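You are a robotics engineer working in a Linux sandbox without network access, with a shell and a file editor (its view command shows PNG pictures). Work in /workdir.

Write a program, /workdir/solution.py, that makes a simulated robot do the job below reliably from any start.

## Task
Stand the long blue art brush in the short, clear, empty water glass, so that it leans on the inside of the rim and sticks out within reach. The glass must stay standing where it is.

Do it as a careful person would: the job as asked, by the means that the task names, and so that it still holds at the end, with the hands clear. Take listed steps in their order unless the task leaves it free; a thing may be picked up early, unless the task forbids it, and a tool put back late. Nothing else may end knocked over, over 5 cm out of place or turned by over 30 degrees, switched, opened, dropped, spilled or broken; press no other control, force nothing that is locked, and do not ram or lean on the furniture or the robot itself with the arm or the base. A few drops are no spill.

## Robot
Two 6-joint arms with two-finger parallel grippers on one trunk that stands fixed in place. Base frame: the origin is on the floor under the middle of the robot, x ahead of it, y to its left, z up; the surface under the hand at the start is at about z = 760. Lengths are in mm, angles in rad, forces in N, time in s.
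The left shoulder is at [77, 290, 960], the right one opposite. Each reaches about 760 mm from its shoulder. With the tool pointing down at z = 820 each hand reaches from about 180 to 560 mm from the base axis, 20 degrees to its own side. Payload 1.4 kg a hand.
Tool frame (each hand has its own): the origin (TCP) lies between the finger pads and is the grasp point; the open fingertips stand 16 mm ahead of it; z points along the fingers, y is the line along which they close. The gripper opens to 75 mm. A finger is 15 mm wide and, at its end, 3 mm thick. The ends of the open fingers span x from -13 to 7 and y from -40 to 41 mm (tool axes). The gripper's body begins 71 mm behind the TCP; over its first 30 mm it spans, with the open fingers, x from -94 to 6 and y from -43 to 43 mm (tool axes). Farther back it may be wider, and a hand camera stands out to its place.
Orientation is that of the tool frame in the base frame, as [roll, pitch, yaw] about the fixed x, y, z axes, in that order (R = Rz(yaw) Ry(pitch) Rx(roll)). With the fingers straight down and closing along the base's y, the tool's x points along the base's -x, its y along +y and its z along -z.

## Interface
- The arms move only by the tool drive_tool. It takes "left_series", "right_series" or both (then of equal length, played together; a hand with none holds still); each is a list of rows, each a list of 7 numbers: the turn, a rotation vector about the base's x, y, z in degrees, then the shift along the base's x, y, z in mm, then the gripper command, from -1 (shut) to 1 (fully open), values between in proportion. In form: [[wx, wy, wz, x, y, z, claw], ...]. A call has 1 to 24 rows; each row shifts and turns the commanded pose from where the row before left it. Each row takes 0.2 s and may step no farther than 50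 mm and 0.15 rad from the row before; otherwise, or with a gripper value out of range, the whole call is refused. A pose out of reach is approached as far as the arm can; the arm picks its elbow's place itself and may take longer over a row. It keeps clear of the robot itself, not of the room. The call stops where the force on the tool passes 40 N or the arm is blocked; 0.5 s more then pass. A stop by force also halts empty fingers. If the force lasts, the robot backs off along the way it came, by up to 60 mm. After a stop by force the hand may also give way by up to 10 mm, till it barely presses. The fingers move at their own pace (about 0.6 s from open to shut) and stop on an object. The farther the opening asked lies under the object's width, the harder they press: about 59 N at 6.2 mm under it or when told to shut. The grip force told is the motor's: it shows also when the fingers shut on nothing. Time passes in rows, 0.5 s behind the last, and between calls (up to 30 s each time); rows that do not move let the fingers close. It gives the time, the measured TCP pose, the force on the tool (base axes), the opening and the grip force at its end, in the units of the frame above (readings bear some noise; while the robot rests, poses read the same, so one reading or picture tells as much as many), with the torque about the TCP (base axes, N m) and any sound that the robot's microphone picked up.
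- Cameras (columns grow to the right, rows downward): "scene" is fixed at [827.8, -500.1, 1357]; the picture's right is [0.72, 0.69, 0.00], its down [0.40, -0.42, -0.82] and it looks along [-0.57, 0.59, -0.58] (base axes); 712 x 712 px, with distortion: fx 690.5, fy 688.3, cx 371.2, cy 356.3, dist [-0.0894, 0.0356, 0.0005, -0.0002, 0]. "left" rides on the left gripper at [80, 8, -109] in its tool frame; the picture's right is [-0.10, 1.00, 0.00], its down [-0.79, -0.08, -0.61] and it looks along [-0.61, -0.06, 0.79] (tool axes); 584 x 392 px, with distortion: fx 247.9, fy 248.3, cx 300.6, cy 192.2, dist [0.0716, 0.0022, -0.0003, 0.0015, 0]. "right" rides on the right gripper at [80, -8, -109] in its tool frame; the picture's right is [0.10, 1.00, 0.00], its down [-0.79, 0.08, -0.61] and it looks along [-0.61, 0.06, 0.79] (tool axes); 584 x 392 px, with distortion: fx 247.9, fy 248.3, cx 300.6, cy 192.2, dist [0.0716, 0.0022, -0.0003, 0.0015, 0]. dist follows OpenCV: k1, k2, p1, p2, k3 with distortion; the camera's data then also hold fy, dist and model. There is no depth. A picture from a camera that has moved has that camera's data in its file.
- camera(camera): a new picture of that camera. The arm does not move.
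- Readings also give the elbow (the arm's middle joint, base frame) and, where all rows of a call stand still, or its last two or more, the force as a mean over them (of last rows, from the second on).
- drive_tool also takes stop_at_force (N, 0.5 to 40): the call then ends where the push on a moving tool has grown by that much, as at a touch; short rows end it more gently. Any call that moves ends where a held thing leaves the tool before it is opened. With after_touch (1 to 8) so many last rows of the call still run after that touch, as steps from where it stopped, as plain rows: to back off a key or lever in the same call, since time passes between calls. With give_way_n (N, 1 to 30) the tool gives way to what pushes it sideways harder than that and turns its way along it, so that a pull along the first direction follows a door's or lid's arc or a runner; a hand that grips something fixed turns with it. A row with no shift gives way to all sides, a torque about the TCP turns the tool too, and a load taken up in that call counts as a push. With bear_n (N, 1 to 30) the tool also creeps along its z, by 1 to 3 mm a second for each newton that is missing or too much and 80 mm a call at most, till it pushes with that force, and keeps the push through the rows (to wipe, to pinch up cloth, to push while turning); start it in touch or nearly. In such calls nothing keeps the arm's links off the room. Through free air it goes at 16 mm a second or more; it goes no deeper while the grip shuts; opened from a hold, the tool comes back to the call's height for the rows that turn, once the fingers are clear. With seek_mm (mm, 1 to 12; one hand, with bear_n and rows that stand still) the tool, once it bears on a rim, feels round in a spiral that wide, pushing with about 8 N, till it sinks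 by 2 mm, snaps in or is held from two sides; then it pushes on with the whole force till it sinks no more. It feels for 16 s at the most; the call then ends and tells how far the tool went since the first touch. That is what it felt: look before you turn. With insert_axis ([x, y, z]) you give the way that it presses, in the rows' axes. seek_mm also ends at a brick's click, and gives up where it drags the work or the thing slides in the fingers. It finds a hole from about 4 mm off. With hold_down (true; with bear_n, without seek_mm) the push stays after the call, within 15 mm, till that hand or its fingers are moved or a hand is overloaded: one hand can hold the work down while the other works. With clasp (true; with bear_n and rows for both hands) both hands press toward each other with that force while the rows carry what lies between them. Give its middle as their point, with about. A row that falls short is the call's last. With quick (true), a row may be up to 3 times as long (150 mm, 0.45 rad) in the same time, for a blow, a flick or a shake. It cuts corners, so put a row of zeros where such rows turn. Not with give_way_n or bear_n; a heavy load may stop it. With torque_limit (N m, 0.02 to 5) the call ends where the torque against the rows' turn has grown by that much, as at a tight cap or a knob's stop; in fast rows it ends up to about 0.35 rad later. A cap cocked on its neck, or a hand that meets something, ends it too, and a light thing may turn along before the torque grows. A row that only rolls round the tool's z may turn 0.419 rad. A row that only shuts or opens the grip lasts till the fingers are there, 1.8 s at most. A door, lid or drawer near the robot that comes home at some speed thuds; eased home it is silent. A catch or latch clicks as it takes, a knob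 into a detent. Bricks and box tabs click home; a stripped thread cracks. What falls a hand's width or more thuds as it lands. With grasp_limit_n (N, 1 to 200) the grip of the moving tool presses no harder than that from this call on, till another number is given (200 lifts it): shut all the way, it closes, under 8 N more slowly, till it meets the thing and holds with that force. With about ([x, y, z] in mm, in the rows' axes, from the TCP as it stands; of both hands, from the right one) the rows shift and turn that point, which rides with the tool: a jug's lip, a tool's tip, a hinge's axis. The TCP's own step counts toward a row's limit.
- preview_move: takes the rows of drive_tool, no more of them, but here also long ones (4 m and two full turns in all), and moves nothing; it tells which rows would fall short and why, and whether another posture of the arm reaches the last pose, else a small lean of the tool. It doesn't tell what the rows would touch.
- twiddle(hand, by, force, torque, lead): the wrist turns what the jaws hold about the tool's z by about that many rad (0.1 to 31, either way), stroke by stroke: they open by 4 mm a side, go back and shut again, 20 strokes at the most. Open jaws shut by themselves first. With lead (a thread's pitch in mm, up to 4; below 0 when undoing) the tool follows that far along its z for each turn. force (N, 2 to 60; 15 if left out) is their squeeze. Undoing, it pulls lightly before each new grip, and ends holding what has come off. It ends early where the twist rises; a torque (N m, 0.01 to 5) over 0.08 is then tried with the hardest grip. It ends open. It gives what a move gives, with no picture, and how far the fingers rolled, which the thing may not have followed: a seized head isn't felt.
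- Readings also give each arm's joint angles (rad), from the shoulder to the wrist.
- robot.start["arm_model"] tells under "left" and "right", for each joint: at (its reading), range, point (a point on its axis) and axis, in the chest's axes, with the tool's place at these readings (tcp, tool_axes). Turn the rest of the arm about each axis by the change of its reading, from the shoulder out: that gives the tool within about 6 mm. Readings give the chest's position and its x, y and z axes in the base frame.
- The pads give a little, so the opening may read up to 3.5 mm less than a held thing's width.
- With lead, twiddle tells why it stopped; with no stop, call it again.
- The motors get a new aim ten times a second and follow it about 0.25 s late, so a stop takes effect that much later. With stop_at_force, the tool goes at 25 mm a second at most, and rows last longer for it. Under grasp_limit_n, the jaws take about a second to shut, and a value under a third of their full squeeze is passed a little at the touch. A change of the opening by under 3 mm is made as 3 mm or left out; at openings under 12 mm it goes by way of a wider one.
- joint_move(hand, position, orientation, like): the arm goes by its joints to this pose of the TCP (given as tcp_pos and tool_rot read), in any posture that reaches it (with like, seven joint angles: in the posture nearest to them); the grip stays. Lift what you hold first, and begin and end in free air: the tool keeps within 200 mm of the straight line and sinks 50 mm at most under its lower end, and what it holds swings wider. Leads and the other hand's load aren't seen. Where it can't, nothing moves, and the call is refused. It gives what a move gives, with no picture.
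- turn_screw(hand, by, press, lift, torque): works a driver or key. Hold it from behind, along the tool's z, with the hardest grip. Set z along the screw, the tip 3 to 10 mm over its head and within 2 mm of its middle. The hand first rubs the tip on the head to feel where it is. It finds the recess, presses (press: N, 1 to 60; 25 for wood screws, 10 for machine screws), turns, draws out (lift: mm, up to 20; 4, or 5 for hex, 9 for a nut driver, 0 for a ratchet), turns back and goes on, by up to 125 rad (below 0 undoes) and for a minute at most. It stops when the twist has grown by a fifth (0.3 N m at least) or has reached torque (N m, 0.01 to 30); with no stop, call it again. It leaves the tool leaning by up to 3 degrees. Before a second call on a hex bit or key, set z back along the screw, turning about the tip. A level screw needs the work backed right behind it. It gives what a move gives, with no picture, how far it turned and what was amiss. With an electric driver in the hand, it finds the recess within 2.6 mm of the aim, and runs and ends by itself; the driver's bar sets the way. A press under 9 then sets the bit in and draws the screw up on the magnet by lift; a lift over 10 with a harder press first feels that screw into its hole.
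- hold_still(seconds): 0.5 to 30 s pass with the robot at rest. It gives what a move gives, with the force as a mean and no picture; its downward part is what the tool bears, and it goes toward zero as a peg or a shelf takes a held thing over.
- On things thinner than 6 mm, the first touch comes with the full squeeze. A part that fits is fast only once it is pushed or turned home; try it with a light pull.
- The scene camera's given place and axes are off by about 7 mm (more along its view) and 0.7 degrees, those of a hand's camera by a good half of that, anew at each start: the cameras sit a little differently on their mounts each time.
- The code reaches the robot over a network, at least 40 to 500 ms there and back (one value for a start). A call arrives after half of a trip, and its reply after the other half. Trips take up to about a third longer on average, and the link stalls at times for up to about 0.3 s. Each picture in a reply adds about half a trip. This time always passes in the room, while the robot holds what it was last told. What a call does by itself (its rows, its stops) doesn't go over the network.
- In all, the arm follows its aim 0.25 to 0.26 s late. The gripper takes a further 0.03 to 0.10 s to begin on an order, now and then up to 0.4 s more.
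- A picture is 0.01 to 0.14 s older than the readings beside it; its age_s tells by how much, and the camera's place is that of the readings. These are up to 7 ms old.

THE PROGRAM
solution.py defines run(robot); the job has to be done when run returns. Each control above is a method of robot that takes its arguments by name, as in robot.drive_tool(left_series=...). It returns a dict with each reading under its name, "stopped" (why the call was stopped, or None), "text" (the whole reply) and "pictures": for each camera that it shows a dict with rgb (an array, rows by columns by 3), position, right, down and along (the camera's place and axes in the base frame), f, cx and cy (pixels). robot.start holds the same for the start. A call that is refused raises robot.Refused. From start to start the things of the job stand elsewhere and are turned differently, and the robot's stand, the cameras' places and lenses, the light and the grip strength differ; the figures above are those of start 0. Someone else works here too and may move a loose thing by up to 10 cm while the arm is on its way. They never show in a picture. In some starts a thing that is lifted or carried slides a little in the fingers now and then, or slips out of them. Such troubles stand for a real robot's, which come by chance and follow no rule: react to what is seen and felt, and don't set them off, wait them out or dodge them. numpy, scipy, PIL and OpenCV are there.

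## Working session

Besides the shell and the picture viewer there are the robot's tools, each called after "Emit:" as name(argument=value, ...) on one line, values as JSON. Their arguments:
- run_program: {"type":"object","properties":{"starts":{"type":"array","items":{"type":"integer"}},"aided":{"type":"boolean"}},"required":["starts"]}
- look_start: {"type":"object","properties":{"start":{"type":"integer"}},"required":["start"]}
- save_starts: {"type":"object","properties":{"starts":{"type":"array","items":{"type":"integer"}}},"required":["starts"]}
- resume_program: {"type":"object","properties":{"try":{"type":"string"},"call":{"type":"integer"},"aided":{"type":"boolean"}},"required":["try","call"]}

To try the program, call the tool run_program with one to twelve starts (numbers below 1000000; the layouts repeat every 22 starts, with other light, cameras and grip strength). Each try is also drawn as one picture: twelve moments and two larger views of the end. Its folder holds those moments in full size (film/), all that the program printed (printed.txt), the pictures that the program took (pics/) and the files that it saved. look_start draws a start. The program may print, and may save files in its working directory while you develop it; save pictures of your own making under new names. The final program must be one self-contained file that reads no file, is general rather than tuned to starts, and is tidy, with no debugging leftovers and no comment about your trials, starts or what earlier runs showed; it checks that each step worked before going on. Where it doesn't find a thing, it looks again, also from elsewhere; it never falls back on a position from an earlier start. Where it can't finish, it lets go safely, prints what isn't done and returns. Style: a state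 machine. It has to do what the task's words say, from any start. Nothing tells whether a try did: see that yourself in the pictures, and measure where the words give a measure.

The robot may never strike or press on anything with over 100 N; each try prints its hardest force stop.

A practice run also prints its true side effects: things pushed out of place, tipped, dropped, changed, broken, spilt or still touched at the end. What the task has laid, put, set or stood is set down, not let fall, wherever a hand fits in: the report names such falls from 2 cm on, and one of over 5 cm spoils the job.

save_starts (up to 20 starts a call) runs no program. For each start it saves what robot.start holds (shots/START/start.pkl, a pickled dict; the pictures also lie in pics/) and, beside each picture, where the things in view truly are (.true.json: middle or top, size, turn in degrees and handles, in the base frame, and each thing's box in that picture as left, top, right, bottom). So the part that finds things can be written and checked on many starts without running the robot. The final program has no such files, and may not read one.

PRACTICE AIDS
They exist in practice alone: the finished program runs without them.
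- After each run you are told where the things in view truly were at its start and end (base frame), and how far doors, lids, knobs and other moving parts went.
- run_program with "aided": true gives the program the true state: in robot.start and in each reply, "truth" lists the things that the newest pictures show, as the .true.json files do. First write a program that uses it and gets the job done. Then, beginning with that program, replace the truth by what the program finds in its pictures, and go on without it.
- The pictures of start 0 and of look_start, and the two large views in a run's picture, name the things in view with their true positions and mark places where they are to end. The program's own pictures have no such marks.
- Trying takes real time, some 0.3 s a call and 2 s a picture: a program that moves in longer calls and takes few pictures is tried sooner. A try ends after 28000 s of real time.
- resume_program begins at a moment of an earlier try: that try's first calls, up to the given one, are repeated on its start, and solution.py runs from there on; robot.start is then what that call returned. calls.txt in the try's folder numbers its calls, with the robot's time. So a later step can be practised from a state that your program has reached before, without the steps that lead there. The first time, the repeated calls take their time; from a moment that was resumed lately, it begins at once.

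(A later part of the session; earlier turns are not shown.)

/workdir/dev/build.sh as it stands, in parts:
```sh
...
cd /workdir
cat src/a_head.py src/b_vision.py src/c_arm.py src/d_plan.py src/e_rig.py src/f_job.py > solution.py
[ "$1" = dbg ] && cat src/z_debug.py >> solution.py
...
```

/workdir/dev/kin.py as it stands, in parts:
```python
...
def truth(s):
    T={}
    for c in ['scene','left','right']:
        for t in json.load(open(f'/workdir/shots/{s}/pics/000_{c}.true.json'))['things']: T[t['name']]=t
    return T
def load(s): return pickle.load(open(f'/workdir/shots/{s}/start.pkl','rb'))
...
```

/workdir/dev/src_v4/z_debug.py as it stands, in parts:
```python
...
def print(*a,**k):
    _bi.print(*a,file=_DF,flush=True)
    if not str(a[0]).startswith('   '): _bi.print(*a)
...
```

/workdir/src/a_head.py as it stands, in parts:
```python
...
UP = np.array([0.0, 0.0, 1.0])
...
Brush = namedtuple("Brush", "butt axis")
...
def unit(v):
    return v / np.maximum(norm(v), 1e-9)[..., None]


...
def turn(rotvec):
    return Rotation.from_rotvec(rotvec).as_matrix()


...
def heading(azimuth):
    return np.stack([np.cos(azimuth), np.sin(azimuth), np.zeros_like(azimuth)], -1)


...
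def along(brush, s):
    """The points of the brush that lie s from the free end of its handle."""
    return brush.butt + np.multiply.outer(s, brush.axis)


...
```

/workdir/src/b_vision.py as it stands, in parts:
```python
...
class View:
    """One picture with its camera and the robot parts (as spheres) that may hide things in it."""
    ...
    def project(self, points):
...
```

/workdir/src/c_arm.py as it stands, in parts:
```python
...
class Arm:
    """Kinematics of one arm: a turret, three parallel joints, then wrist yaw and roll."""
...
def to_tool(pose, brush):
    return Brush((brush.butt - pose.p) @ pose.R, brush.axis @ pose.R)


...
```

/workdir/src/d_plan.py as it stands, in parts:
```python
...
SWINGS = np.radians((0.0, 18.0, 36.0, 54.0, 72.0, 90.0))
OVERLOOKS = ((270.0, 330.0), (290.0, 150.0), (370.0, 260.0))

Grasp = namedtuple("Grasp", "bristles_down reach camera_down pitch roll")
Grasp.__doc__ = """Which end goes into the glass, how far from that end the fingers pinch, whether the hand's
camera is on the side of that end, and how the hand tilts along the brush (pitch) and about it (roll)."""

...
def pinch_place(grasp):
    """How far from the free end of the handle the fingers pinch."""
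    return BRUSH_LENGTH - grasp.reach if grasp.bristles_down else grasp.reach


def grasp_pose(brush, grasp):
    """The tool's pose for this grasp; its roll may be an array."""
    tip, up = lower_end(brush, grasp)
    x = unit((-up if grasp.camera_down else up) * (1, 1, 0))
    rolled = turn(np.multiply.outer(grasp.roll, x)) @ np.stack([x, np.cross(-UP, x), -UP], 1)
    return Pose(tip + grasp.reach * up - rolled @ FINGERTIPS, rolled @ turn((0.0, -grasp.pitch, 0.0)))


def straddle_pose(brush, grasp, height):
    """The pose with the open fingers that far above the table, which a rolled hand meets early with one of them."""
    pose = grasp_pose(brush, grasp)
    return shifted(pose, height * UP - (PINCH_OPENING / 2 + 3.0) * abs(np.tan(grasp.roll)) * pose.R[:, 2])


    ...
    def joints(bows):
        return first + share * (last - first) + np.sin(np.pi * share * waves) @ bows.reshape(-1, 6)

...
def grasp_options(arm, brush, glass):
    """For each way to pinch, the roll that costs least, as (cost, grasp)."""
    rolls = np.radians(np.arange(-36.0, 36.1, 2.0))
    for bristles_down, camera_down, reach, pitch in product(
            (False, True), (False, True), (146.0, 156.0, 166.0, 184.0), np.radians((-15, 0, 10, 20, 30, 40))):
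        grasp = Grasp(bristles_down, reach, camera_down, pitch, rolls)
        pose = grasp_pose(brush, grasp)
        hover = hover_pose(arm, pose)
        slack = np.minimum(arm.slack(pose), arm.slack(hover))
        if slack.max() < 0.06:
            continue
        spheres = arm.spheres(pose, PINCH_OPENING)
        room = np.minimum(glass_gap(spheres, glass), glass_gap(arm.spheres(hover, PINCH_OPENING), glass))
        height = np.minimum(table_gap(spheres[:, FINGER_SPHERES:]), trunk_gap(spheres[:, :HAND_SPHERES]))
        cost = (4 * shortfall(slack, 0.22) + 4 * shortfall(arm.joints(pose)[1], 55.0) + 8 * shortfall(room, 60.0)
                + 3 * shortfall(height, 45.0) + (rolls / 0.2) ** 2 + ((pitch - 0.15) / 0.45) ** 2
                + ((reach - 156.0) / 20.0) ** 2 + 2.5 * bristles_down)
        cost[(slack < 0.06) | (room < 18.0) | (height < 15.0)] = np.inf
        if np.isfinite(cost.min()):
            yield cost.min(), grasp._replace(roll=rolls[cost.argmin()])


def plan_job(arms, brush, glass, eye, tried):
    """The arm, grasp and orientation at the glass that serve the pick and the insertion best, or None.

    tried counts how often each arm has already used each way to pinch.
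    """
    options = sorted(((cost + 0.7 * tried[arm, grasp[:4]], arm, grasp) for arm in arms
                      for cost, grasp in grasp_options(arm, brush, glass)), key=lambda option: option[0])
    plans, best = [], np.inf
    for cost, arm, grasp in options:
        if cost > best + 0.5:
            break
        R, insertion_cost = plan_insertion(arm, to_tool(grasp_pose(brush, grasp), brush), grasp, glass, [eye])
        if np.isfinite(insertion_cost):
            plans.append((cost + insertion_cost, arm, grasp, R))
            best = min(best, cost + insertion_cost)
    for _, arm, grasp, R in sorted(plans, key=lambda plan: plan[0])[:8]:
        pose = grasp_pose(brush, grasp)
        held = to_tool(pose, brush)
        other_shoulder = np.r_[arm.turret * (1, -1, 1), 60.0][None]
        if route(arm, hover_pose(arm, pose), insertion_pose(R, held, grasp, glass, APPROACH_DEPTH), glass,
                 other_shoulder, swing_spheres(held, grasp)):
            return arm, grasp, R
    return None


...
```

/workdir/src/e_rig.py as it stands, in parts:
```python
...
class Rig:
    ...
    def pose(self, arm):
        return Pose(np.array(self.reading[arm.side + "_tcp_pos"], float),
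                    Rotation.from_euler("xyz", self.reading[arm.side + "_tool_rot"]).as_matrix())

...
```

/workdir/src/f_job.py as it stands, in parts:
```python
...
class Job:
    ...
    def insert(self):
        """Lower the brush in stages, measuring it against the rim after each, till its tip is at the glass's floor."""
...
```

```bash
cd /workdir; grep -v "seen\|FIT\|rim #" runs/018_start9/debug.txt | sed -n 1,110p | cut -c1-220
```

```text
survey
     keys ['stopped', 'text', 'taken', 'truth', 'pictures']
       TRUE [622.0, 113.0, 765.0] 86.0 0 [225.0, 9.0, 10.0] [760.0, 770.0] [429.0, -40.0] rel err [-0.5 -1.6 -0.6]
plan
     PLAN left Grasp(bristles_down=False, reach=166.0, camera_down=True, pitch=0, roll=18)
     keys ['stopped', 'text', 'taken', 'truth', 'pictures']
post_lookout
   #3 right rows 12 t 7.1 p [ 424.8 -314.5 1099.5] lag [ 0.5  1.2 -4.2] tw 0.024 st 74 F [3.5, 0.3, 1.1] w 0.0  
approach
   #6 left rows 15 t 13.4 p [611.3 160.  846.8] lag [-0.9 -2.4  4.5] tw 0.009 st 34 F [7.1, -0.5, 0.3] w 34.5  
       TRUE [622.0, 113.0, 765.0] 86.0 0 [225.0, 9.0, 10.0] [760.0, 770.0] [429.0, -40.0] rel err [-0.3 -2.  -0.6]
descend
   #9 left rows 5 t 17.3 p [617.4 169.4 804.5] lag [-1.8 -0.1  2.7] tw 0.006 st 34 F [-5.1, 0.6, 0.2] w 34.5  
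  the brush is not under the hand
step_back
   #11 left rows 4 t 19.7 p [602.  171.1 860.7] lag [ -2.9   0.6 -10.9] tw 0.021 st 32 F [7.9, -1.0, -1.5] w 34.5  
survey
       TRUE [679.0, 148.0, 764.0] 80.0 54 [225.0, 9.0, 10.0] [757.0, 772.0] [429.0, -40.0] rel err [-2.2 -2.7  0.4]
plan
     PLAN left Grasp(bristles_down=False, reach=156.0, camera_down=False, pitch=20, roll=-30)
post_lookout
   #14 right rows 5 t 24.8 p [ 483.9 -259.6 1061.3] lag [-3.  -3.1  0.7] tw 0.018 st 65 F [-5.3, 0.0, -3.0] w 0.0  
approach
   #17 left rows 24 t 33.0 p [654.4 206.6 894.8] lag [-11.5   3.1  59.2] tw 0.631 st 35 F [8.4, -2.4, -0.5] w 34.5  
   #18 left rows 6 t 35.2 p [666.2 202.  843.9] lag [ 0.3 -1.5  8.3] tw 0.012 st 35 F [-6.6, -0.1, 1.4] w 34.5  
       TRUE [679.0, 148.0, 764.0] 80.0 54 [225.0, 9.0, 10.0] [757.0, 772.0] [429.0, -40.0] rel err [-2.  -2.5  0.3]
descend
   #21 left rows 5 t 38.9 p [682.3 196.3 806.3] lag [0.4 2.5 5.6] tw 0.016 st 20 F [-14.5, 2.2, 0.3] w 34.5  
       TRUE [679.0, 148.0, 764.0] 80.0 54 [225.0, 9.0, 10.0] [757.0, 772.0] [429.0, -40.0] rel err [-0.8 -3.6  0.3]
   #23 left rows 2 t 41.0 p [681.6 189.1 800.8] lag [1.  2.9 7.1] tw 0.016 st 21 F [-2.1, 0.9, 0.8] w 34.5  
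   #24 left rows 6 t 43.1 p [683.1 187.3 785. ] lag [ 3.1  1.6 11.7] tw 0.016 st 24 F [2.3, -0.7, 4.4] w 34.5  
   #25 left rows 3 t 44.7 p [683.  187.  784.9] lag [ 3.   1.3 16.6] tw 0.015 st 24 F [1.8, -1.0, 4.4] w 34.5  
   #26 left rows 2 t 46.0 p [683.1 187.2 785.4] lag [3.1 1.5 9.5] tw 0.015 st 24 F [-0.6, -0.3, 2.1] w 34.5  
       TRUE [679.0, 148.0, 764.0] 80.0 54 [225.0, 9.0, 10.0] [757.0, 772.0] [429.0, -40.0] rel err [-1.7 -4.6  0.3]
pinch
   #28 left rows 4 t 48.7 p [682.7 187.3 784.2] lag [2.7 1.6 8.3] tw 0.012 st 24 F [-0.7, 0.6, 0.9] w 20.4  
   #29 left rows 3 t 50.3 p [682.6 187.8 781.6] lag [ 2.6  2.1 10.7] tw 0.011 st 24 F [0.8, -0.1, 2.8] w 20.4  
   #30 left rows 3 t 51.9 p [682.4 187.  781.3] lag [ 2.4  1.3 15.4] tw 0.010 st 24 F [-2.7, 0.4, 4.6] w 20.4  
   #31 left rows 4 t 53.6 p [683.4 186.1 779.8] lag [ 3.4  0.4 13.9] tw 0.017 st 24 F [-2.9, 0.7, 2.7] w 13.4  
   #32 left rows 3 t 55.2 p [683.4 186.1 779.5] lag [ 3.4  0.4 18.6] tw 0.017 st 24 F [-2.3, 1.6, 4.8] w 13.5  
   #33 left rows 6 t 62.3 p [685.8 185.6 779. ] lag [ 5.8 -0.1 18.1] tw 0.028 st 24 F [-4.5, 0.5, 3.1] w 6.8  
   #34 left rows 8 t 65.2 p [665.7 203.5 831.5] lag [-1.3 -1.2 -8.9] tw 0.015 st 34 F [-1.7, 0.0, -0.5] w 0.0 stopped in row 8 (left hand): the held thing left the tool; the commanded pose is now the measured one 
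  a move was halted (stopped in row 8 (left hand): the held thing left the tool; the commanded pose is now the measured one)
recover
   #35 left rows 3 t 66.9 p [665.7 203.2 831.6] lag [ 0.  -0.3  0.1] tw 0.000 st 34 F [-4.8, 1.0, -0.1] w 34.1  
  the brush is not in the fingers
step_back
survey
       TRUE [682.0, 142.0, 764.0] 79.0 108 [225.0, 9.0, 10.0] [754.0, 773.0] [429.0, -40.0] rel err [-1.7 -2.5  0.4]
plan
     PLAN left Grasp(bristles_down=False, reach=166.0, camera_down=False, pitch=20, roll=-32)
post_lookout
   #38 right rows 4 t 72.0 p [ 519.7 -198.4 1026.8] lag [-5.4 -4.8  3.1] tw 0.022 st 52 F [-4.6, -0.7, -2.2] w 0.0  
approach
   #41 left rows 10 t 77.6 p [673.2 206.4 841.9] lag [ 0.9 -1.8  7.2] tw 0.014 st 36 F [-2.6, 0.3, 1.3] w 34.1  
       TRUE [682.0, 142.0, 764.0] 79.0 108 [225.0, 9.0, 10.0] [754.0, 773.0] [429.0, -40.0] rel err [-1.7 -2.9  0.4]
descend
   #44 left rows 5 t 81.5 p [688.4 200.6 806.6] lag [1.  2.7 4.2] tw 0.010 st 21 F [-9.3, 1.7, -0.4] w 34.1  
   #45 left rows 2 t 82.9 p [688.3 195.8 808.5] lag [1.  2.5 3.1] tw 0.005 st 21 F [-4.1, 1.0, 0.6] w 34.1  
       TRUE [682.0, 142.0, 764.0] 79.0 108 [225.0, 9.0, 10.0] [754.0, 773.0] [429.0, -40.0] rel err [-0.4 -3.4  0.3]
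   #47 left rows 2 t 84.9 p [690.9 193.3 807.5] lag [ 3.7  2.7 10.5] tw 0.013 st 22 F [-0.5, 0.5, 1.9] w 34.1  
   #48 left rows 2 t 86.4 p [688.4 192.1 798.8] lag [4.  1.8 9.1] tw 0.016 st 24 F [6.8, -0.8, 0.8] w 34.1  
   #49 left rows 5 t 88.3 p [687.6 192.  784.8] lag [ 3.4  0.7 12.8] tw 0.015 st 24 F [-9.9, 1.9, 3.8] w 34.1  
   #50 left rows 3 t 89.9 p [687.7 192.4 784.5] lag [ 3.5  1.1 17.5] tw 0.017 st 25 F [-2.8, 0.6, 5.0] w 34.1  
   #51 left rows 2 t 91.2 p [687.6 191.9 784.7] lag [3.4 0.6 9.2] tw 0.011 st 24 F [-15.0, 0.7, 3.6] w 34.1  
       TRUE [682.0, 142.0, 764.0] 79.0 108 [225.0, 9.0, 10.0] [754.0, 773.0] [429.0, -40.0] rel err [-1.  -4.6  0.4]
pinch
   #53 left rows 4 t 94.0 p [686.2 192.  781.6] lag [2.  0.7 6.1] tw 0.008 st 24 F [-7.4, 0.8, 1.4] w 20.0  
   #54 left rows 3 t 95.5 p [686.9 192.8 781.5] lag [ 2.7  1.5 11. ] tw 0.008 st 25 F [-4.4, 0.3, 3.3] w 20.0  
   #55 left rows 3 t 97.1 p [687.3 193.3 781.2] lag [ 3.1  2.  15.7] tw 0.008 st 25 F [-5.6, 0.4, 4.1] w 20.2  
   #56 left rows 4 t 98.9 p [689.9 192.1 779.7] lag [ 5.7  0.8 14.2] tw 0.021 st 25 F [-3.8, -0.1, 3.1] w 13.1  
   #57 left rows 3 t 100.5 p [689.8 191.8 779.6] lag [ 5.6  0.5 19.1] tw 0.021 st 25 F [-0.5, 0.2, 4.8] w 13.1  
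   #58 left rows 6 t 102.9 p [693.5 191.9 779. ] lag [ 9.3  0.6 18.5] tw 0.041 st 25 F [1.3, -1.0, 0.2] w 4.0 stopped in row 3 (left hand): the held thing left the tool; the commanded pose is now the measured one 
  a move was halted (stopped in row 3 (left hand): the held thing left the tool; the commanded pose is now the measured one)
recover
back_out
replan
post_lookout
   #60 right rows 2 t 105.6 p [ 521.4 -199.1 1027.4] lag [-4.4 -3.   3.7] tw 0.025 st 51 F [1.0, 0.5, 0.6] w 0.0  
carry
   #64 left rows 24 t 115.1 p [ 592.1  112.1 1017.9] lag [188.8 128.2 -80.6] tw 2.188 st 67 F [12.8, -1.1, 2.5] w 0.0  
   #65 left rows 24 t 120.9 p [ 415.5   -1.7 1103.7] lag [12.2 14.4  5.2] tw 0.229 st 67 F [6.3, -0.1, 2.5] w 0.0  
   #66 left rows 3 t 122.5 p [ 403.7  -16.3 1100.6] lag [ 0.4 -0.2  2.1] tw 0.022 st 67 F [4.4, -0.1, 1.9] w 0.0  
recover
  the brush is not in the fingers
release
   #67 left rows 10 t 125.5 p [ 404.7  -17.1 1097.2] lag [ 1.4 -1.  -1.3] tw 0.013 st 67 F [0.8, 0.1, 1.0] w 60.3  
   #68 left rows 7 t 128.0 p [ 413.3   27.9 1120.6] lag [-1.9 -1.  -1.2] tw 0.012 st 39 F [-7.1, -1.2, -2.8] w 60.3  
verify
   #72 left rows 24 t 137.1 p [ 492.5   91.8 1052.2] lag [-2.7  0.7  2.5] tw 0.009 st 19 F [-5.5, 3.4, -3.3] w 0.0  
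   #74 left rows 9 t 141.3 p [ 349.5  108.6 1022.1] lag [ 0.1 -0.3 -2.4] tw 0.013 st 110 F [4.6, -3.8, 2.8] w 0.0  
   #76 left rows 12 t 146.1 p [ 261.2  -13.1 1027.6] lag [0.8 0.6 3.2] tw 0.016 st 115 F [2.5, -1.3, 3.2] w 0.0  
   #78 left rows 10 t 150.4 p [ 439.2  171.4 1061.3] lag [-2.6 -2.3 -0.1] tw 0.013 st 88 F [-1.5, -1.2, -0.6] w 0.0  
   #81 right rows 3 t 154.0 p [ 488.5 -215.4 1023.2] lag [-4.  -3.4 -0.5] tw 0.017 st 85 F [6.4, 1.8, 3.6] w 0.0  
   #83 right rows 5 t 157.3 p [ 403.7 -244.8  996.2] lag [-4.  -2.1  2.5] tw 0.020 st 196 F [5.3, 0.4, 2.0] w 0.0  
   #85 right rows 10 t 161.6 p [ 267.3 -119.  1027. ] lag [-3.6 -5.8  3.5] tw 0.032 st 136 F [-1.4, -0.7, -1.3] w 0.0  
   #87 right rows 10 t 165.7 p [ 419.6 -319.8 1106.1] lag [-5.4 -1.7  2.4] tw 0.013 st 73 F [-2.0, 0.2, -1.3] w 0.0  
survey
       TRUE [705.0, 137.0, 765.0] 79.0 108 [225.0, 9.0, 10.0] [758.0, 773.0] [429.0, -40.0] rel err [-1.5 -3.5 -0.5]
plan
     PLAN left Grasp(bristles_down=False, reach=156.0, camera_down=True, pitch=0, roll=36)
post_lookout
   #91 right rows 6 t 172.0 p [ 526.3 -246.5 1066.1] lag [-3.7 -5.9  5.5] tw 0.034 st 26 F [-10.4, -0.2, -6.7] w 0.0  
approach
   #94 left rows 20 t 179.3 p [681.8 175.  843.6] lag [-2.3 -3.6  8.8] tw 0.018 st 35 F [-5.2, -0.1, 2.8] w 34.1  
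       TRUE [705.0, 137.0, 765.0] 79.0 108 [225.0, 9.0, 10.0] [758.0, 773.0] [429.0, -40.0] rel err [-1.5 -3.6 -0.5]
descend
   #97 left rows 5 t 183.1 p [700.2 183.3 805.3] lag [ 1.1 -3.2  4.6] tw 0.014 st 22 F [-11.3, 1.1, 0.8] w 34.1  
   #98 left rows 2 t 184.5 p [690.9 184.1 792. ] lag [ -4.9  -1.9 -12.9] tw 0.019 st 26 F [11.9, -0.5, -2.2] w 34.1  
   #99 left rows 3 t 186.0 p [695.2 183.6 805.2] lag [ -6.6  -1.2 -17.3] tw 0.030 st 24 F [-0.7, -0.2, -1.6] w 34.1  
```

```bash
cd /workdir; cat dev/t_plan3.py; ls dev; nproc; python3 - <<'E'
import json,glob
d=json.load(open(glob.glob('shots/9/pics/*scene.true.json')[0]))
for t in (d if isinstance(d,list) else d['things']): print({k:t[k] for k in t if k in('name','centre','size','yaw')})
E
```

```text
import sys,time;sys.path.insert(0,'dev')
from kin import truth,load
exec(''.join(open(f'src/{n}.py').read() for n in('a_head','b_vision','c_arm','d_plan')))
np.set_printoptions(precision=0,suppress=True,linewidth=170)
rng=np.random.default_rng(int(sys.argv[1]))
for s in range(22):
    st=load(s);T=truth(s)
    arms=[Arm(h,st) for h in('left','right')]
    G=np.array(T['brush water glass']['centre']);G[2]=870
    b=T['art brush']
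    while True:
        moved=int(sys.argv[1])>1
        u=heading(np.radians(b['yaw']+moved*rng.uniform(-20,20)));B=Brush(np.array(b['centre'])+moved*heading(rng.uniform(0,2*np.pi))*rng.uniform(30,100)-u*112.5,u)
        if glass_gap(brush_spheres(B),G)>15: break
    e=np.array([15.*(int(sys.argv[1])%2),0,0]);B=Brush(B.butt+e,u);G=G+e
    eye=st['pictures']['scene']['position']
    t=time.time();r=plan_job(arms,B,G,eye,Counter())
    head=f'{sys.argv[1]} {s} G {G[:2]} B {along(B,112.)[:2]} {np.degrees(np.arctan2(u[1],u[0])):.0f} t {time.time()-t:.1f}'
    if r is None: print('NONE',head,'options',[(a.side,len(list(grasp_options(a,B,G)))) for a in arms]);continue
    arm,g,R=r
    print('OK',abs(round(np.degrees(g.roll))),head,arm.side,g[:3],round(np.degrees(g.pitch)),[round(np.degrees(x)) for x in g[5:]],'st %.0f'%arm.joints(grasp_pose(B,g))[1])
a.png
b.png
build.sh
kin.py
kin0.py
kin2.py
look1.py
m0.png
m12.png
m18.png
m223.png
m223b.png
m6.png
margins.py
montage.py
plan3_a.txt
plan3_b.txt
replay.py
src_v1
src_v2
src_v3
src_v4
states.sh
t10.py
t11.py
t2.py
t3.py
t4.py
t5.py
t6.py
t7.py
t8.py
t9.py
t_plan.py
t_plan2.py
t_plan3.py
t_vis.py
2
{'name': 'art brush', 'centre': [622.0, 113.0, 765.0], 'size': [225.0, 9.0, 10.0], 'yaw': 86.0}
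{'name': 'water jar', 'size': [43.0, 43.0], 'yaw': -139.0}
{'name': 'brush water glass', 'centre': [429.0, -40.0, 815.0], 'size': [72.0, 70.0, 110.0], 'yaw': -139.0}
{'name': 'pink dye pad lid', 'centre': [447.0, -315.0, 778.0], 'size': [39.0, 68.0, 12.0], 'yaw': -111.0}
{'name': 'pink dye ink pad', 'centre': [447.0, -315.0, 773.0], 'size': [39.0, 67.0, 13.0], 'yaw': -111.0}
{'name': 'yellow blending tool', 'centre': [322.0, -400.0, 796.0], 'size': [32.0, 32.0, 73.0], 'yaw': -135.0}
{'name': 'coral dye pad lid', 'centre': [433.0, -354.0, 778.0], 'size': [39.0, 68.0, 12.0], 'yaw': -111.0}
{'name': 'coral dye ink pad', 'centre': [433.0, -354.0, 773.0], 'size': [39.0, 67.0, 13.0], 'yaw': -111.0}
{'name': 'orange card flap', 'centre': [573.0, -255.0, 768.0]}
{'name': 'pink blending tool', 'centre': [371.0, -449.0, 796.0], 'size': [32.0, 32.0, 73.0], 'yaw': -135.0}
{'name': 'wooden stamp', 'centre': [233.0, -453.0, 772.0], 'size': [62.0, 34.0, 25.0], 'yaw': -127.0}
```

View /workdir/start0/pics/000_scene.png

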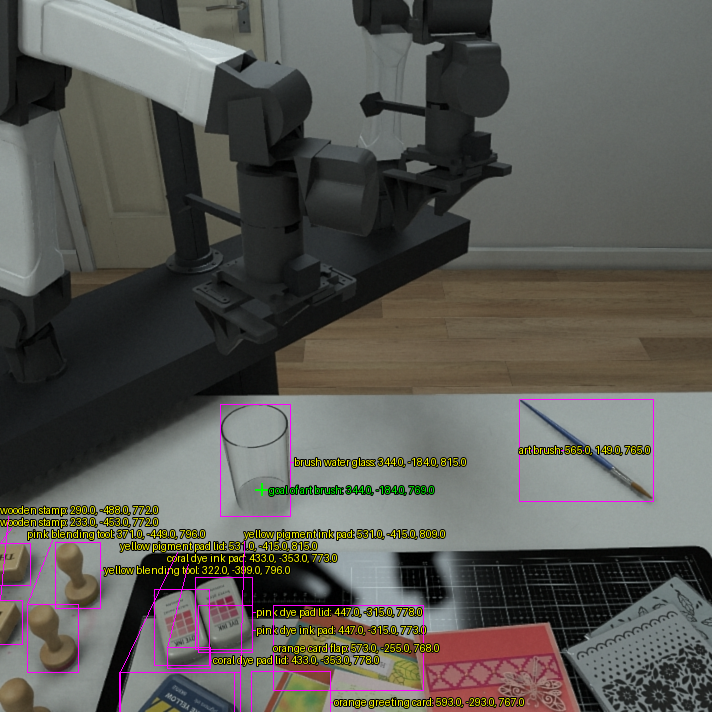

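```bash
cd /workdir; cp -r src dev/src_v5; python3 - <<'E'
import re
p='src/d_plan.py';s=open(p).read()
s=s.replace('''Grasp = namedtuple("Grasp", "bristles_down reach camera_down pitch roll")
Grasp.__doc__ = """Which end goes into the glass, how far from that end the fingers pinch, whether the hand's
camera is on the side of that end, and how the hand tilts along the brush (pitch) and about it (roll)."""''',
'''Grasp = namedtuple("Grasp", "bristles_down reach camera_down pitch skew roll")
Grasp.__doc__ = """Which end goes into the glass, how far from that end the fingers pinch, whether the hand's
camera is on the side of that end, and how the hand tilts along the brush (pitch) and about it (roll).
With skew the fingers stand askew to the brush and turn it as they shut, which reaches farther than a safe roll."""''')
s=s.replace('''    x = unit((-up if grasp.camera_down else up) * (1, 1, 0))
''','''    x = turn(grasp.skew * UP) @ unit((-up if grasp.camera_down else up) * (1, 1, 0))
''')
s=s.replace('''def straddle_pose(''','''def gripped(pose, brush, grasp):
    """The lying brush in the tool frame, once the shutting fingers have lined it up with them."""
    lying, place = to_tool(pose, brush), pinch_place(grasp)
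    level = unit(np.cross((0.0, 1.0, 0.0), UP @ pose.R))
    axis = level * np.sign(level @ lying.axis)
    return Brush(along(lying, place) * (1, 0, 1) - place * axis, axis)


def straddle_pose(''')
s=s.replace('''    for bristles_down, camera_down, reach, pitch in product(
            (False, True), (False, True), (146.0, 156.0, 166.0, 184.0), np.radians((-15, 0, 10, 20, 30, 40))):
        grasp = Grasp(bristles_down, reach, camera_down, pitch, rolls)
''','''    for way in product((False, True), (146.0, 156.0, 166.0, 184.0), (False, True),
                       np.radians((-15, 0, 10, 20, 30, 40)), np.radians(SKEWS)):
        grasp = Grasp(*way, rolls)
''')
s=s.replace('''+ (rolls / 0.2) ** 2 + ((pitch - 0.15) / 0.45) ** 2
                + ((reach - 156.0) / 20.0) ** 2 + 2.5 * bristles_down)''','''+ (rolls / 0.2) ** 2 + (rolls / 0.32) ** 6
                + ((grasp.pitch - 0.15) / 0.45) ** 2 + 5 * abs(grasp.skew)
                + ((grasp.reach - 156.0) / 20.0) ** 2 + 2.5 * grasp.bristles_down)''')
s=s.replace("OVERLOOKS =","SKEWS=(-30,-15,0,15,30)\nOVERLOOKS =")
s=s.replace("to_tool(grasp_pose(brush, grasp), brush)","gripped(grasp_pose(brush, grasp), brush, grasp)").replace("held = to_tool(pose, brush)","held = gripped(pose, brush, grasp)")
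open(p,'w').write(s)
E
cat > dev/t_far.py <<'E'
import sys,time;sys.path.insert(0,'dev')
from kin import truth,load
src=sys.argv[1]
exec(''.join(open(f'{src}/{n}.py').read() for n in('a_head','b_vision','c_arm','d_plan')))
np.set_printoptions(precision=0,suppress=True,linewidth=170)
rng=np.random.default_rng(5)
for s in (3,9,12,16,4,18):
  st=load(s);T=truth(s)
  arms=[Arm(h,st) for h in('left','right')]
  G=np.array(T['brush water glass']['centre']);G[2]=870
  b=T['art brush']
  for dx,dy,da in ((0,0,0),(57,35,-6),(80,20,0),(95,0,15),(95,0,-15),(70,-60,0),(70,60,10)):
    u=heading(np.radians(b['yaw']+da));B=Brush(np.array(b['centre'])+(dx,dy,0)-u*112.5,u)
    eye=st['pictures']['scene']['position']
    t=time.time();r=plan_job(arms,B,G,eye,Counter())
    head=f'{s} B {along(B,112.)[:2]} {np.degrees(np.arctan2(u[1],u[0])):.0f} t {time.time()-t:.1f}'
    if r is None: print(head,'NONE');continue
    arm,g,R=r
    print(head,arm.side,g[:3],[round(np.degrees(x)) for x in g[3:]],'st %.0f'%arm.joints(grasp_pose(B,g))[1])
E
OMP_NUM_THREADS=1 python3 dev/t_far.py dev/src_v5 > /tmp/a.txt & OMP_NUM_THREADS=1 python3 dev/t_far.py src > /tmp/b.txt; wait; paste -d'|' /tmp/a.txt <(cut -d't' -f2- /tmp/b.txt)
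```

```text
3 B [627. 128.] -142 t 0.5 left (False, 146.0, False) [10, 22] st 38| 1.2 left (False, 156.0, False) [30, -30, 10] st 58
3 B [684. 163.] -148 t 0.4 left (False, 156.0, False) [30, 16] st 31| 0.9 left (False, 166.0, False) [30, -15, 12] st 29
3 B [707. 148.] -142 t 0.3 left (False, 156.0, False) [30, 22] st 19| 0.9 left (False, 156.0, False) [40, -30, 10] st 24
3 B [722. 128.] -127 t 0.5 left (False, 156.0, False) [30, 32] st 17| 0.9 left (False, 156.0, False) [40, -30, 20] st 10
3 B [722. 128.] -157 t 0.3 left (False, 166.0, False) [30, 24] st 19| 0.8 left (False, 166.0, False) [40, -15, 12] st 22
3 B [697.  68.] -142 t 0.4 left (False, 156.0, True) [-15, -24] st 11| 0.9 right (False, 184.0, False) [40, 15, 16] st 6
3 B [697. 188.] -132 t 0.5 left (False, 166.0, True) [-15, -18] st 24| 1.0 left (False, 156.0, False) [40, -30, 8] st 30
9 B [622. 113.] 86 t 0.7 left (False, 166.0, False) [20, -16] st 28| 1.7 left (False, 166.0, False) [20, 0, -16] st 28
9 B [679. 148.] 80 t 0.6 left (False, 166.0, False) [20, -28] st 18| 1.3 left (False, 156.0, False) [40, 30, -18] st 21
9 B [702. 133.] 86 t 0.5 left (False, 166.0, False) [20, -32] st 19| 1.0 left (False, 166.0, False) [40, 30, -20] st 15
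9 B [717. 113.] 101 t 0.4 left (False, 166.0, False) [30, -30] st 20| 0.9 left (False, 166.0, False) [40, 30, -18] st 14
9 B [717. 113.] 71 t 0.1 NONE| 0.8 left (True, 156.0, False) [40, -30, 28] st 7
9 B [692.  53.] 86 t 0.5 left (False, 166.0, False) [30, -32] st 17| 0.9 left (False, 166.0, False) [40, 30, -20] st 11
9 B [692. 173.] 96 t 0.5 left (False, 166.0, False) [20, -26] st 22| 1.1 left (False, 166.0, False) [40, 30, -12] st 22
12 B [609. 163.] 75 t 0.6 left (False, 166.0, False) [20, -16] st 28| 1.7 left (False, 166.0, False) [20, 0, -16] st 28
12 B [666. 198.] 69 t 0.7 left (True, 166.0, False) [20, 22] st 28| 1.4 left (True, 156.0, True) [-15, -15, -16] st 23
12 B [689. 183.] 75 t 0.7 left (False, 156.0, False) [20, -32] st 18| 1.2 left (True, 156.0, False) [40, -30, 18] st 20
12 B [704. 162.] 90 t 0.5 left (False, 166.0, False) [20, -30] st 18| 1.0 left (False, 156.0, False) [40, 30, -18] st 16
12 B [704. 163.] 60 t 0.5 left (True, 156.0, False) [30, 28] st 21| 1.0 left (True, 156.0, False) [40, -30, 16] st 19
12 B [679. 103.] 75 t 0.6 left (False, 166.0, False) [20, -32] st 20| 1.3 left (False, 156.0, False) [40, 30, -20] st 14
12 B [679. 223.] 85 t 0.6 left (False, 166.0, False) [20, -26] st 20| 1.2 left (False, 156.0, False) [40, 30, -16] st 24
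16 B [588. 154.] 99 t 0.6 left (False, 156.0, True) [-15, 4] st 46| 1.6 left (False, 156.0, True) [-15, 0, 4] st 46
16 B [645. 189.] 93 t 0.6 left (False, 166.0, False) [20, -18] st 33| 1.5 left (False, 156.0, True) [-15, 15, 12] st 31
16 B [668. 174.] 99 t 0.6 left (False, 166.0, False) [30, -18] st 25| 1.3 left (False, 166.0, False) [30, 15, -14] st 24
16 B [683. 154.] 114 t 0.3 left (False, 166.0, False) [30, -16] st 27| 1.1 left (False, 166.0, False) [40, 0, -12] st 32
16 B [683. 154.] 84 t 0.6 left (False, 166.0, False) [20, -28] st 21| 1.2 left (False, 156.0, False) [40, 30, -16] st 19
16 B [658.  94.] 99 t 0.4 left (False, 166.0, True) [-15, 18] st 30| 1.5 left (False, 166.0, True) [-15, 0, 16] st 22
16 B [658. 214.] 109 t 0.5 left (False, 156.0, True) [-15, 14] st 38| 1.3 left (False, 156.0, True) [-15, 0, 12] st 30
4 B [623.  62.] 161 t 0.6 left (False, 156.0, False) [30, 0] st 48| 1.4 left (False, 156.0, False) [30, 0, 0] st 48
4 B [680.  97.] 155 t 0.4 left (False, 156.0, False) [40, 0] st 46| 0.8 left (False, 156.0, False) [40, 0, 0] st 46
4 B [703.  82.] 161 t 0.5 left (False, 166.0, False) [40, 0] st 31| 0.9 left (False, 166.0, False) [40, 0, 0] st 31
4 B [718.  62.] 176 t 0.3 left (False, 184.0, False) [40, 6] st 27| 0.7 left (False, 184.0, False) [40, 0, 6] st 27
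4 B [718.  62.] 146 t 0.5 left (False, 184.0, False) [40, -6] st 28| 0.9 left (False, 184.0, False) [40, 0, -6] st 28
4 B [693.   2.] 161 t 0.4 left (False, 184.0, False) [40, 4] st 29| 0.9 left (False, 184.0, False) [40, 0, 4] st 29
4 B [693. 122.] 171 t 0.3 left (False, 156.0, False) [40, 2] st 42| 0.8 left (False, 156.0, False) [40, 0, 2] st 42
18 B [559. 128.] 1 t 0.4 left (True, 166.0, False) [20, 0] st 92| 1.3 left (True, 166.0, False) [20, 0, 0] st 92
18 B [616. 163.] -5 t 0.4 left (True, 166.0, False) [20, 0] st 53| 0.9 left (True, 166.0, False) [20, 0, 0] st 53
18 B [639. 148.] 1 t 0.4 left (True, 156.0, False) [30, 0] st 55| 0.9 left (True, 156.0, False) [30, 0, 0] st 55
18 B [654. 128.] 16 t 0.3 left (True, 166.0, False) [30, 6] st 42| 0.9 left (True, 166.0, False) [30, 0, 6] st 42
18 B [654. 128.] -14 t 0.3 left (True, 166.0, False) [30, 0] st 51| 0.8 left (True, 166.0, False) [30, 0, 0] st 51
18 B [629.  68.] 1 t 0.3 left (True, 156.0, False) [30, 8] st 48| 1.0 left (True, 156.0, False) [30, 0, 8] st 48
18 B [629. 188.] 11 t 0.3 left (True, 166.0, False) [20, 4] st 47| 0.9 left (True, 166.0, False) [20, 0, 4] st 47
```

```bash
cd /workdir; python3 - <<'E'
import json,glob
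for s in (0,9):
  seen=set()
  for f in sorted(glob.glob(f'shots/{s}/pics/*.true.json')):
    d=json.load(open(f))
    for t in (d if isinstance(d,list) else d['things']):
        if t['name'] in seen: continue
        seen.add(t['name'])
        print(s,{k:t[k] for k in t if k in('name','centre','top','size','yaw')})
E
ls runs/018_start9 runs/018_start9/film
```

```text
0 {'name': 'art brush', 'centre': [565.0, 149.0, 765.0], 'size': [225.0, 9.0, 10.0], 'yaw': -13.0}
0 {'name': 'water jar', 'top': [344.0, -184.0, 769.0], 'size': [43.0, 43.0], 'yaw': 98.0}
0 {'name': 'brush water glass', 'centre': [344.0, -184.0, 815.0], 'size': [72.0, 70.0, 110.0], 'yaw': 98.0}
0 {'name': 'pink dye pad lid', 'centre': [447.0, -315.0, 778.0], 'size': [39.0, 68.0, 12.0], 'yaw': -111.0}
0 {'name': 'pink dye ink pad', 'centre': [447.0, -315.0, 773.0], 'size': [39.0, 67.0, 13.0], 'yaw': -111.0}
0 {'name': 'coral dye pad lid', 'centre': [433.0, -353.0, 778.0], 'size': [39.0, 68.0, 12.0], 'yaw': -111.0}
0 {'name': 'yellow blending tool', 'centre': [322.0, -399.0, 796.0], 'size': [32.0, 32.0, 73.0], 'yaw': -135.0}
0 {'name': 'coral dye ink pad', 'centre': [433.0, -353.0, 773.0], 'size': [39.0, 67.0, 13.0], 'yaw': -111.0}
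0 {'name': 'orange card flap', 'centre': [573.0, -255.0, 768.0]}
0 {'name': 'pink blending tool', 'centre': [371.0, -449.0, 796.0], 'size': [32.0, 32.0, 73.0], 'yaw': -135.0}
0 {'name': 'wooden stamp', 'centre': [233.0, -453.0, 772.0], 'size': [62.0, 34.0, 25.0], 'yaw': -127.0}
0 {'name': 'orange greeting card', 'centre': [593.0, -293.0, 767.0], 'size': [127.0, 157.0, 2.0], 'yaw': -156.0}
0 {'name': 'yellow pigment pad lid', 'centre': [531.0, -415.0, 815.0], 'size': [65.0, 65.0, 10.0], 'yaw': -164.0}
0 {'name': 'yellow pigment ink pad', 'centre': [531.0, -415.0, 809.0], 'size': [75.0, 75.0, 14.0], 'yaw': -164.0}
0 {'name': 'red pigment pad lid', 'centre': [533.0, -414.0, 797.0], 'size': [65.0, 65.0, 10.0], 'yaw': -159.0}
9 {'name': 'art brush', 'centre': [622.0, 113.0, 765.0], 'size': [225.0, 9.0, 10.0], 'yaw': 86.0}
9 {'name': 'water jar', 'top': [429.0, -40.0, 769.0], 'size': [43.0, 43.0], 'yaw': -139.0}
9 {'name': 'brush water glass', 'centre': [429.0, -40.0, 815.0], 'size': [72.0, 70.0, 110.0], 'yaw': -139.0}
9 {'name': 'pink dye pad lid', 'centre': [447.0, -315.0, 778.0], 'size': [39.0, 68.0, 12.0], 'yaw': -111.0}
9 {'name': 'pink dye ink pad', 'centre': [447.0, -315.0, 773.0], 'size': [39.0, 67.0, 13.0], 'yaw': -111.0}
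9 {'name': 'yellow blending tool', 'centre': [322.0, -400.0, 796.0], 'size': [32.0, 32.0, 73.0], 'yaw': -135.0}
9 {'name': 'coral dye pad lid', 'centre': [433.0, -354.0, 778.0], 'size': [39.0, 68.0, 12.0], 'yaw': -111.0}
9 {'name': 'coral dye ink pad', 'centre': [433.0, -354.0, 773.0], 'size': [39.0, 67.0, 13.0], 'yaw': -111.0}
9 {'name': 'orange card flap', 'centre': [573.0, -255.0, 768.0]}
9 {'name': 'pink blending tool', 'centre': [371.0, -449.0, 796.0], 'size': [32.0, 32.0, 73.0], 'yaw': -135.0}
9 {'name': 'wooden stamp', 'centre': [233.0, -453.0, 772.0], 'size': [62.0, 34.0, 25.0], 'yaw': -127.0}
runs/018_start9:
calls.txt
debug.txt
film
film.png
log.pkl
pics
printed.txt
solution.py

runs/018_start9/film:
00_0s.png
01_8s.png
02_20s.png
03_36s.png
04_62s.png
05_79s.png
06_103s.png
07_115s.png
08_138s.png
09_167s.png
10_191s.png
11_216s.png
```

```bash
cd /workdir; python3 - <<'E'
import sys,time;sys.path.insert(0,'dev')
from kin import truth,load
exec(''.join(open(f'src/{n}.py').read() for n in('a_head','b_vision','c_arm','d_plan')))
st=load(9)
pic=st['pictures']['scene']
v=View(pic,np.zeros((1,4)))
xs,ys=np.arange(150,950,1.),np.arange(-450,450,1.)
plane=np.stack([*np.meshgrid(xs,ys),np.full((len(ys),len(xs)),760.)],-1)
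im=cv2.remap(np.asarray(pic['rgb']),v.project(plane).astype(np.float32),None,cv2.INTER_LINEAR)
im=np.ascontiguousarray(im[::-1,:,::-1])
for x in range(200,950,100): cv2.line(im,(x-150,0),(x-150,900),(0,255,0),1);cv2.putText(im,str(x),(x-150,15),0,.45,(0,0,255))
for y in range(-400,450,100): cv2.line(im,(0,449-y),(800,449-y),(0,255,0),1);cv2.putText(im,str(y),(0,449-y),0,.45,(0,0,255))
for s in range(22):
    b=truth(s)['art brush'];u=heading(np.radians(b['yaw']));c=np.array(b['centre'])
    a,e=c-112*u,c+112*u
    cv2.line(im,(int(a[0]-150),int(449-a[1])),(int(e[0]-150),int(449-e[1])),(255,0,0),1);cv2.putText(im,str(s),(int(e[0]-150),int(449-e[1])),0,.45,(255,0,255))
cv2.imwrite('dev/top.png',im)
E
```

```text
(no output)
```

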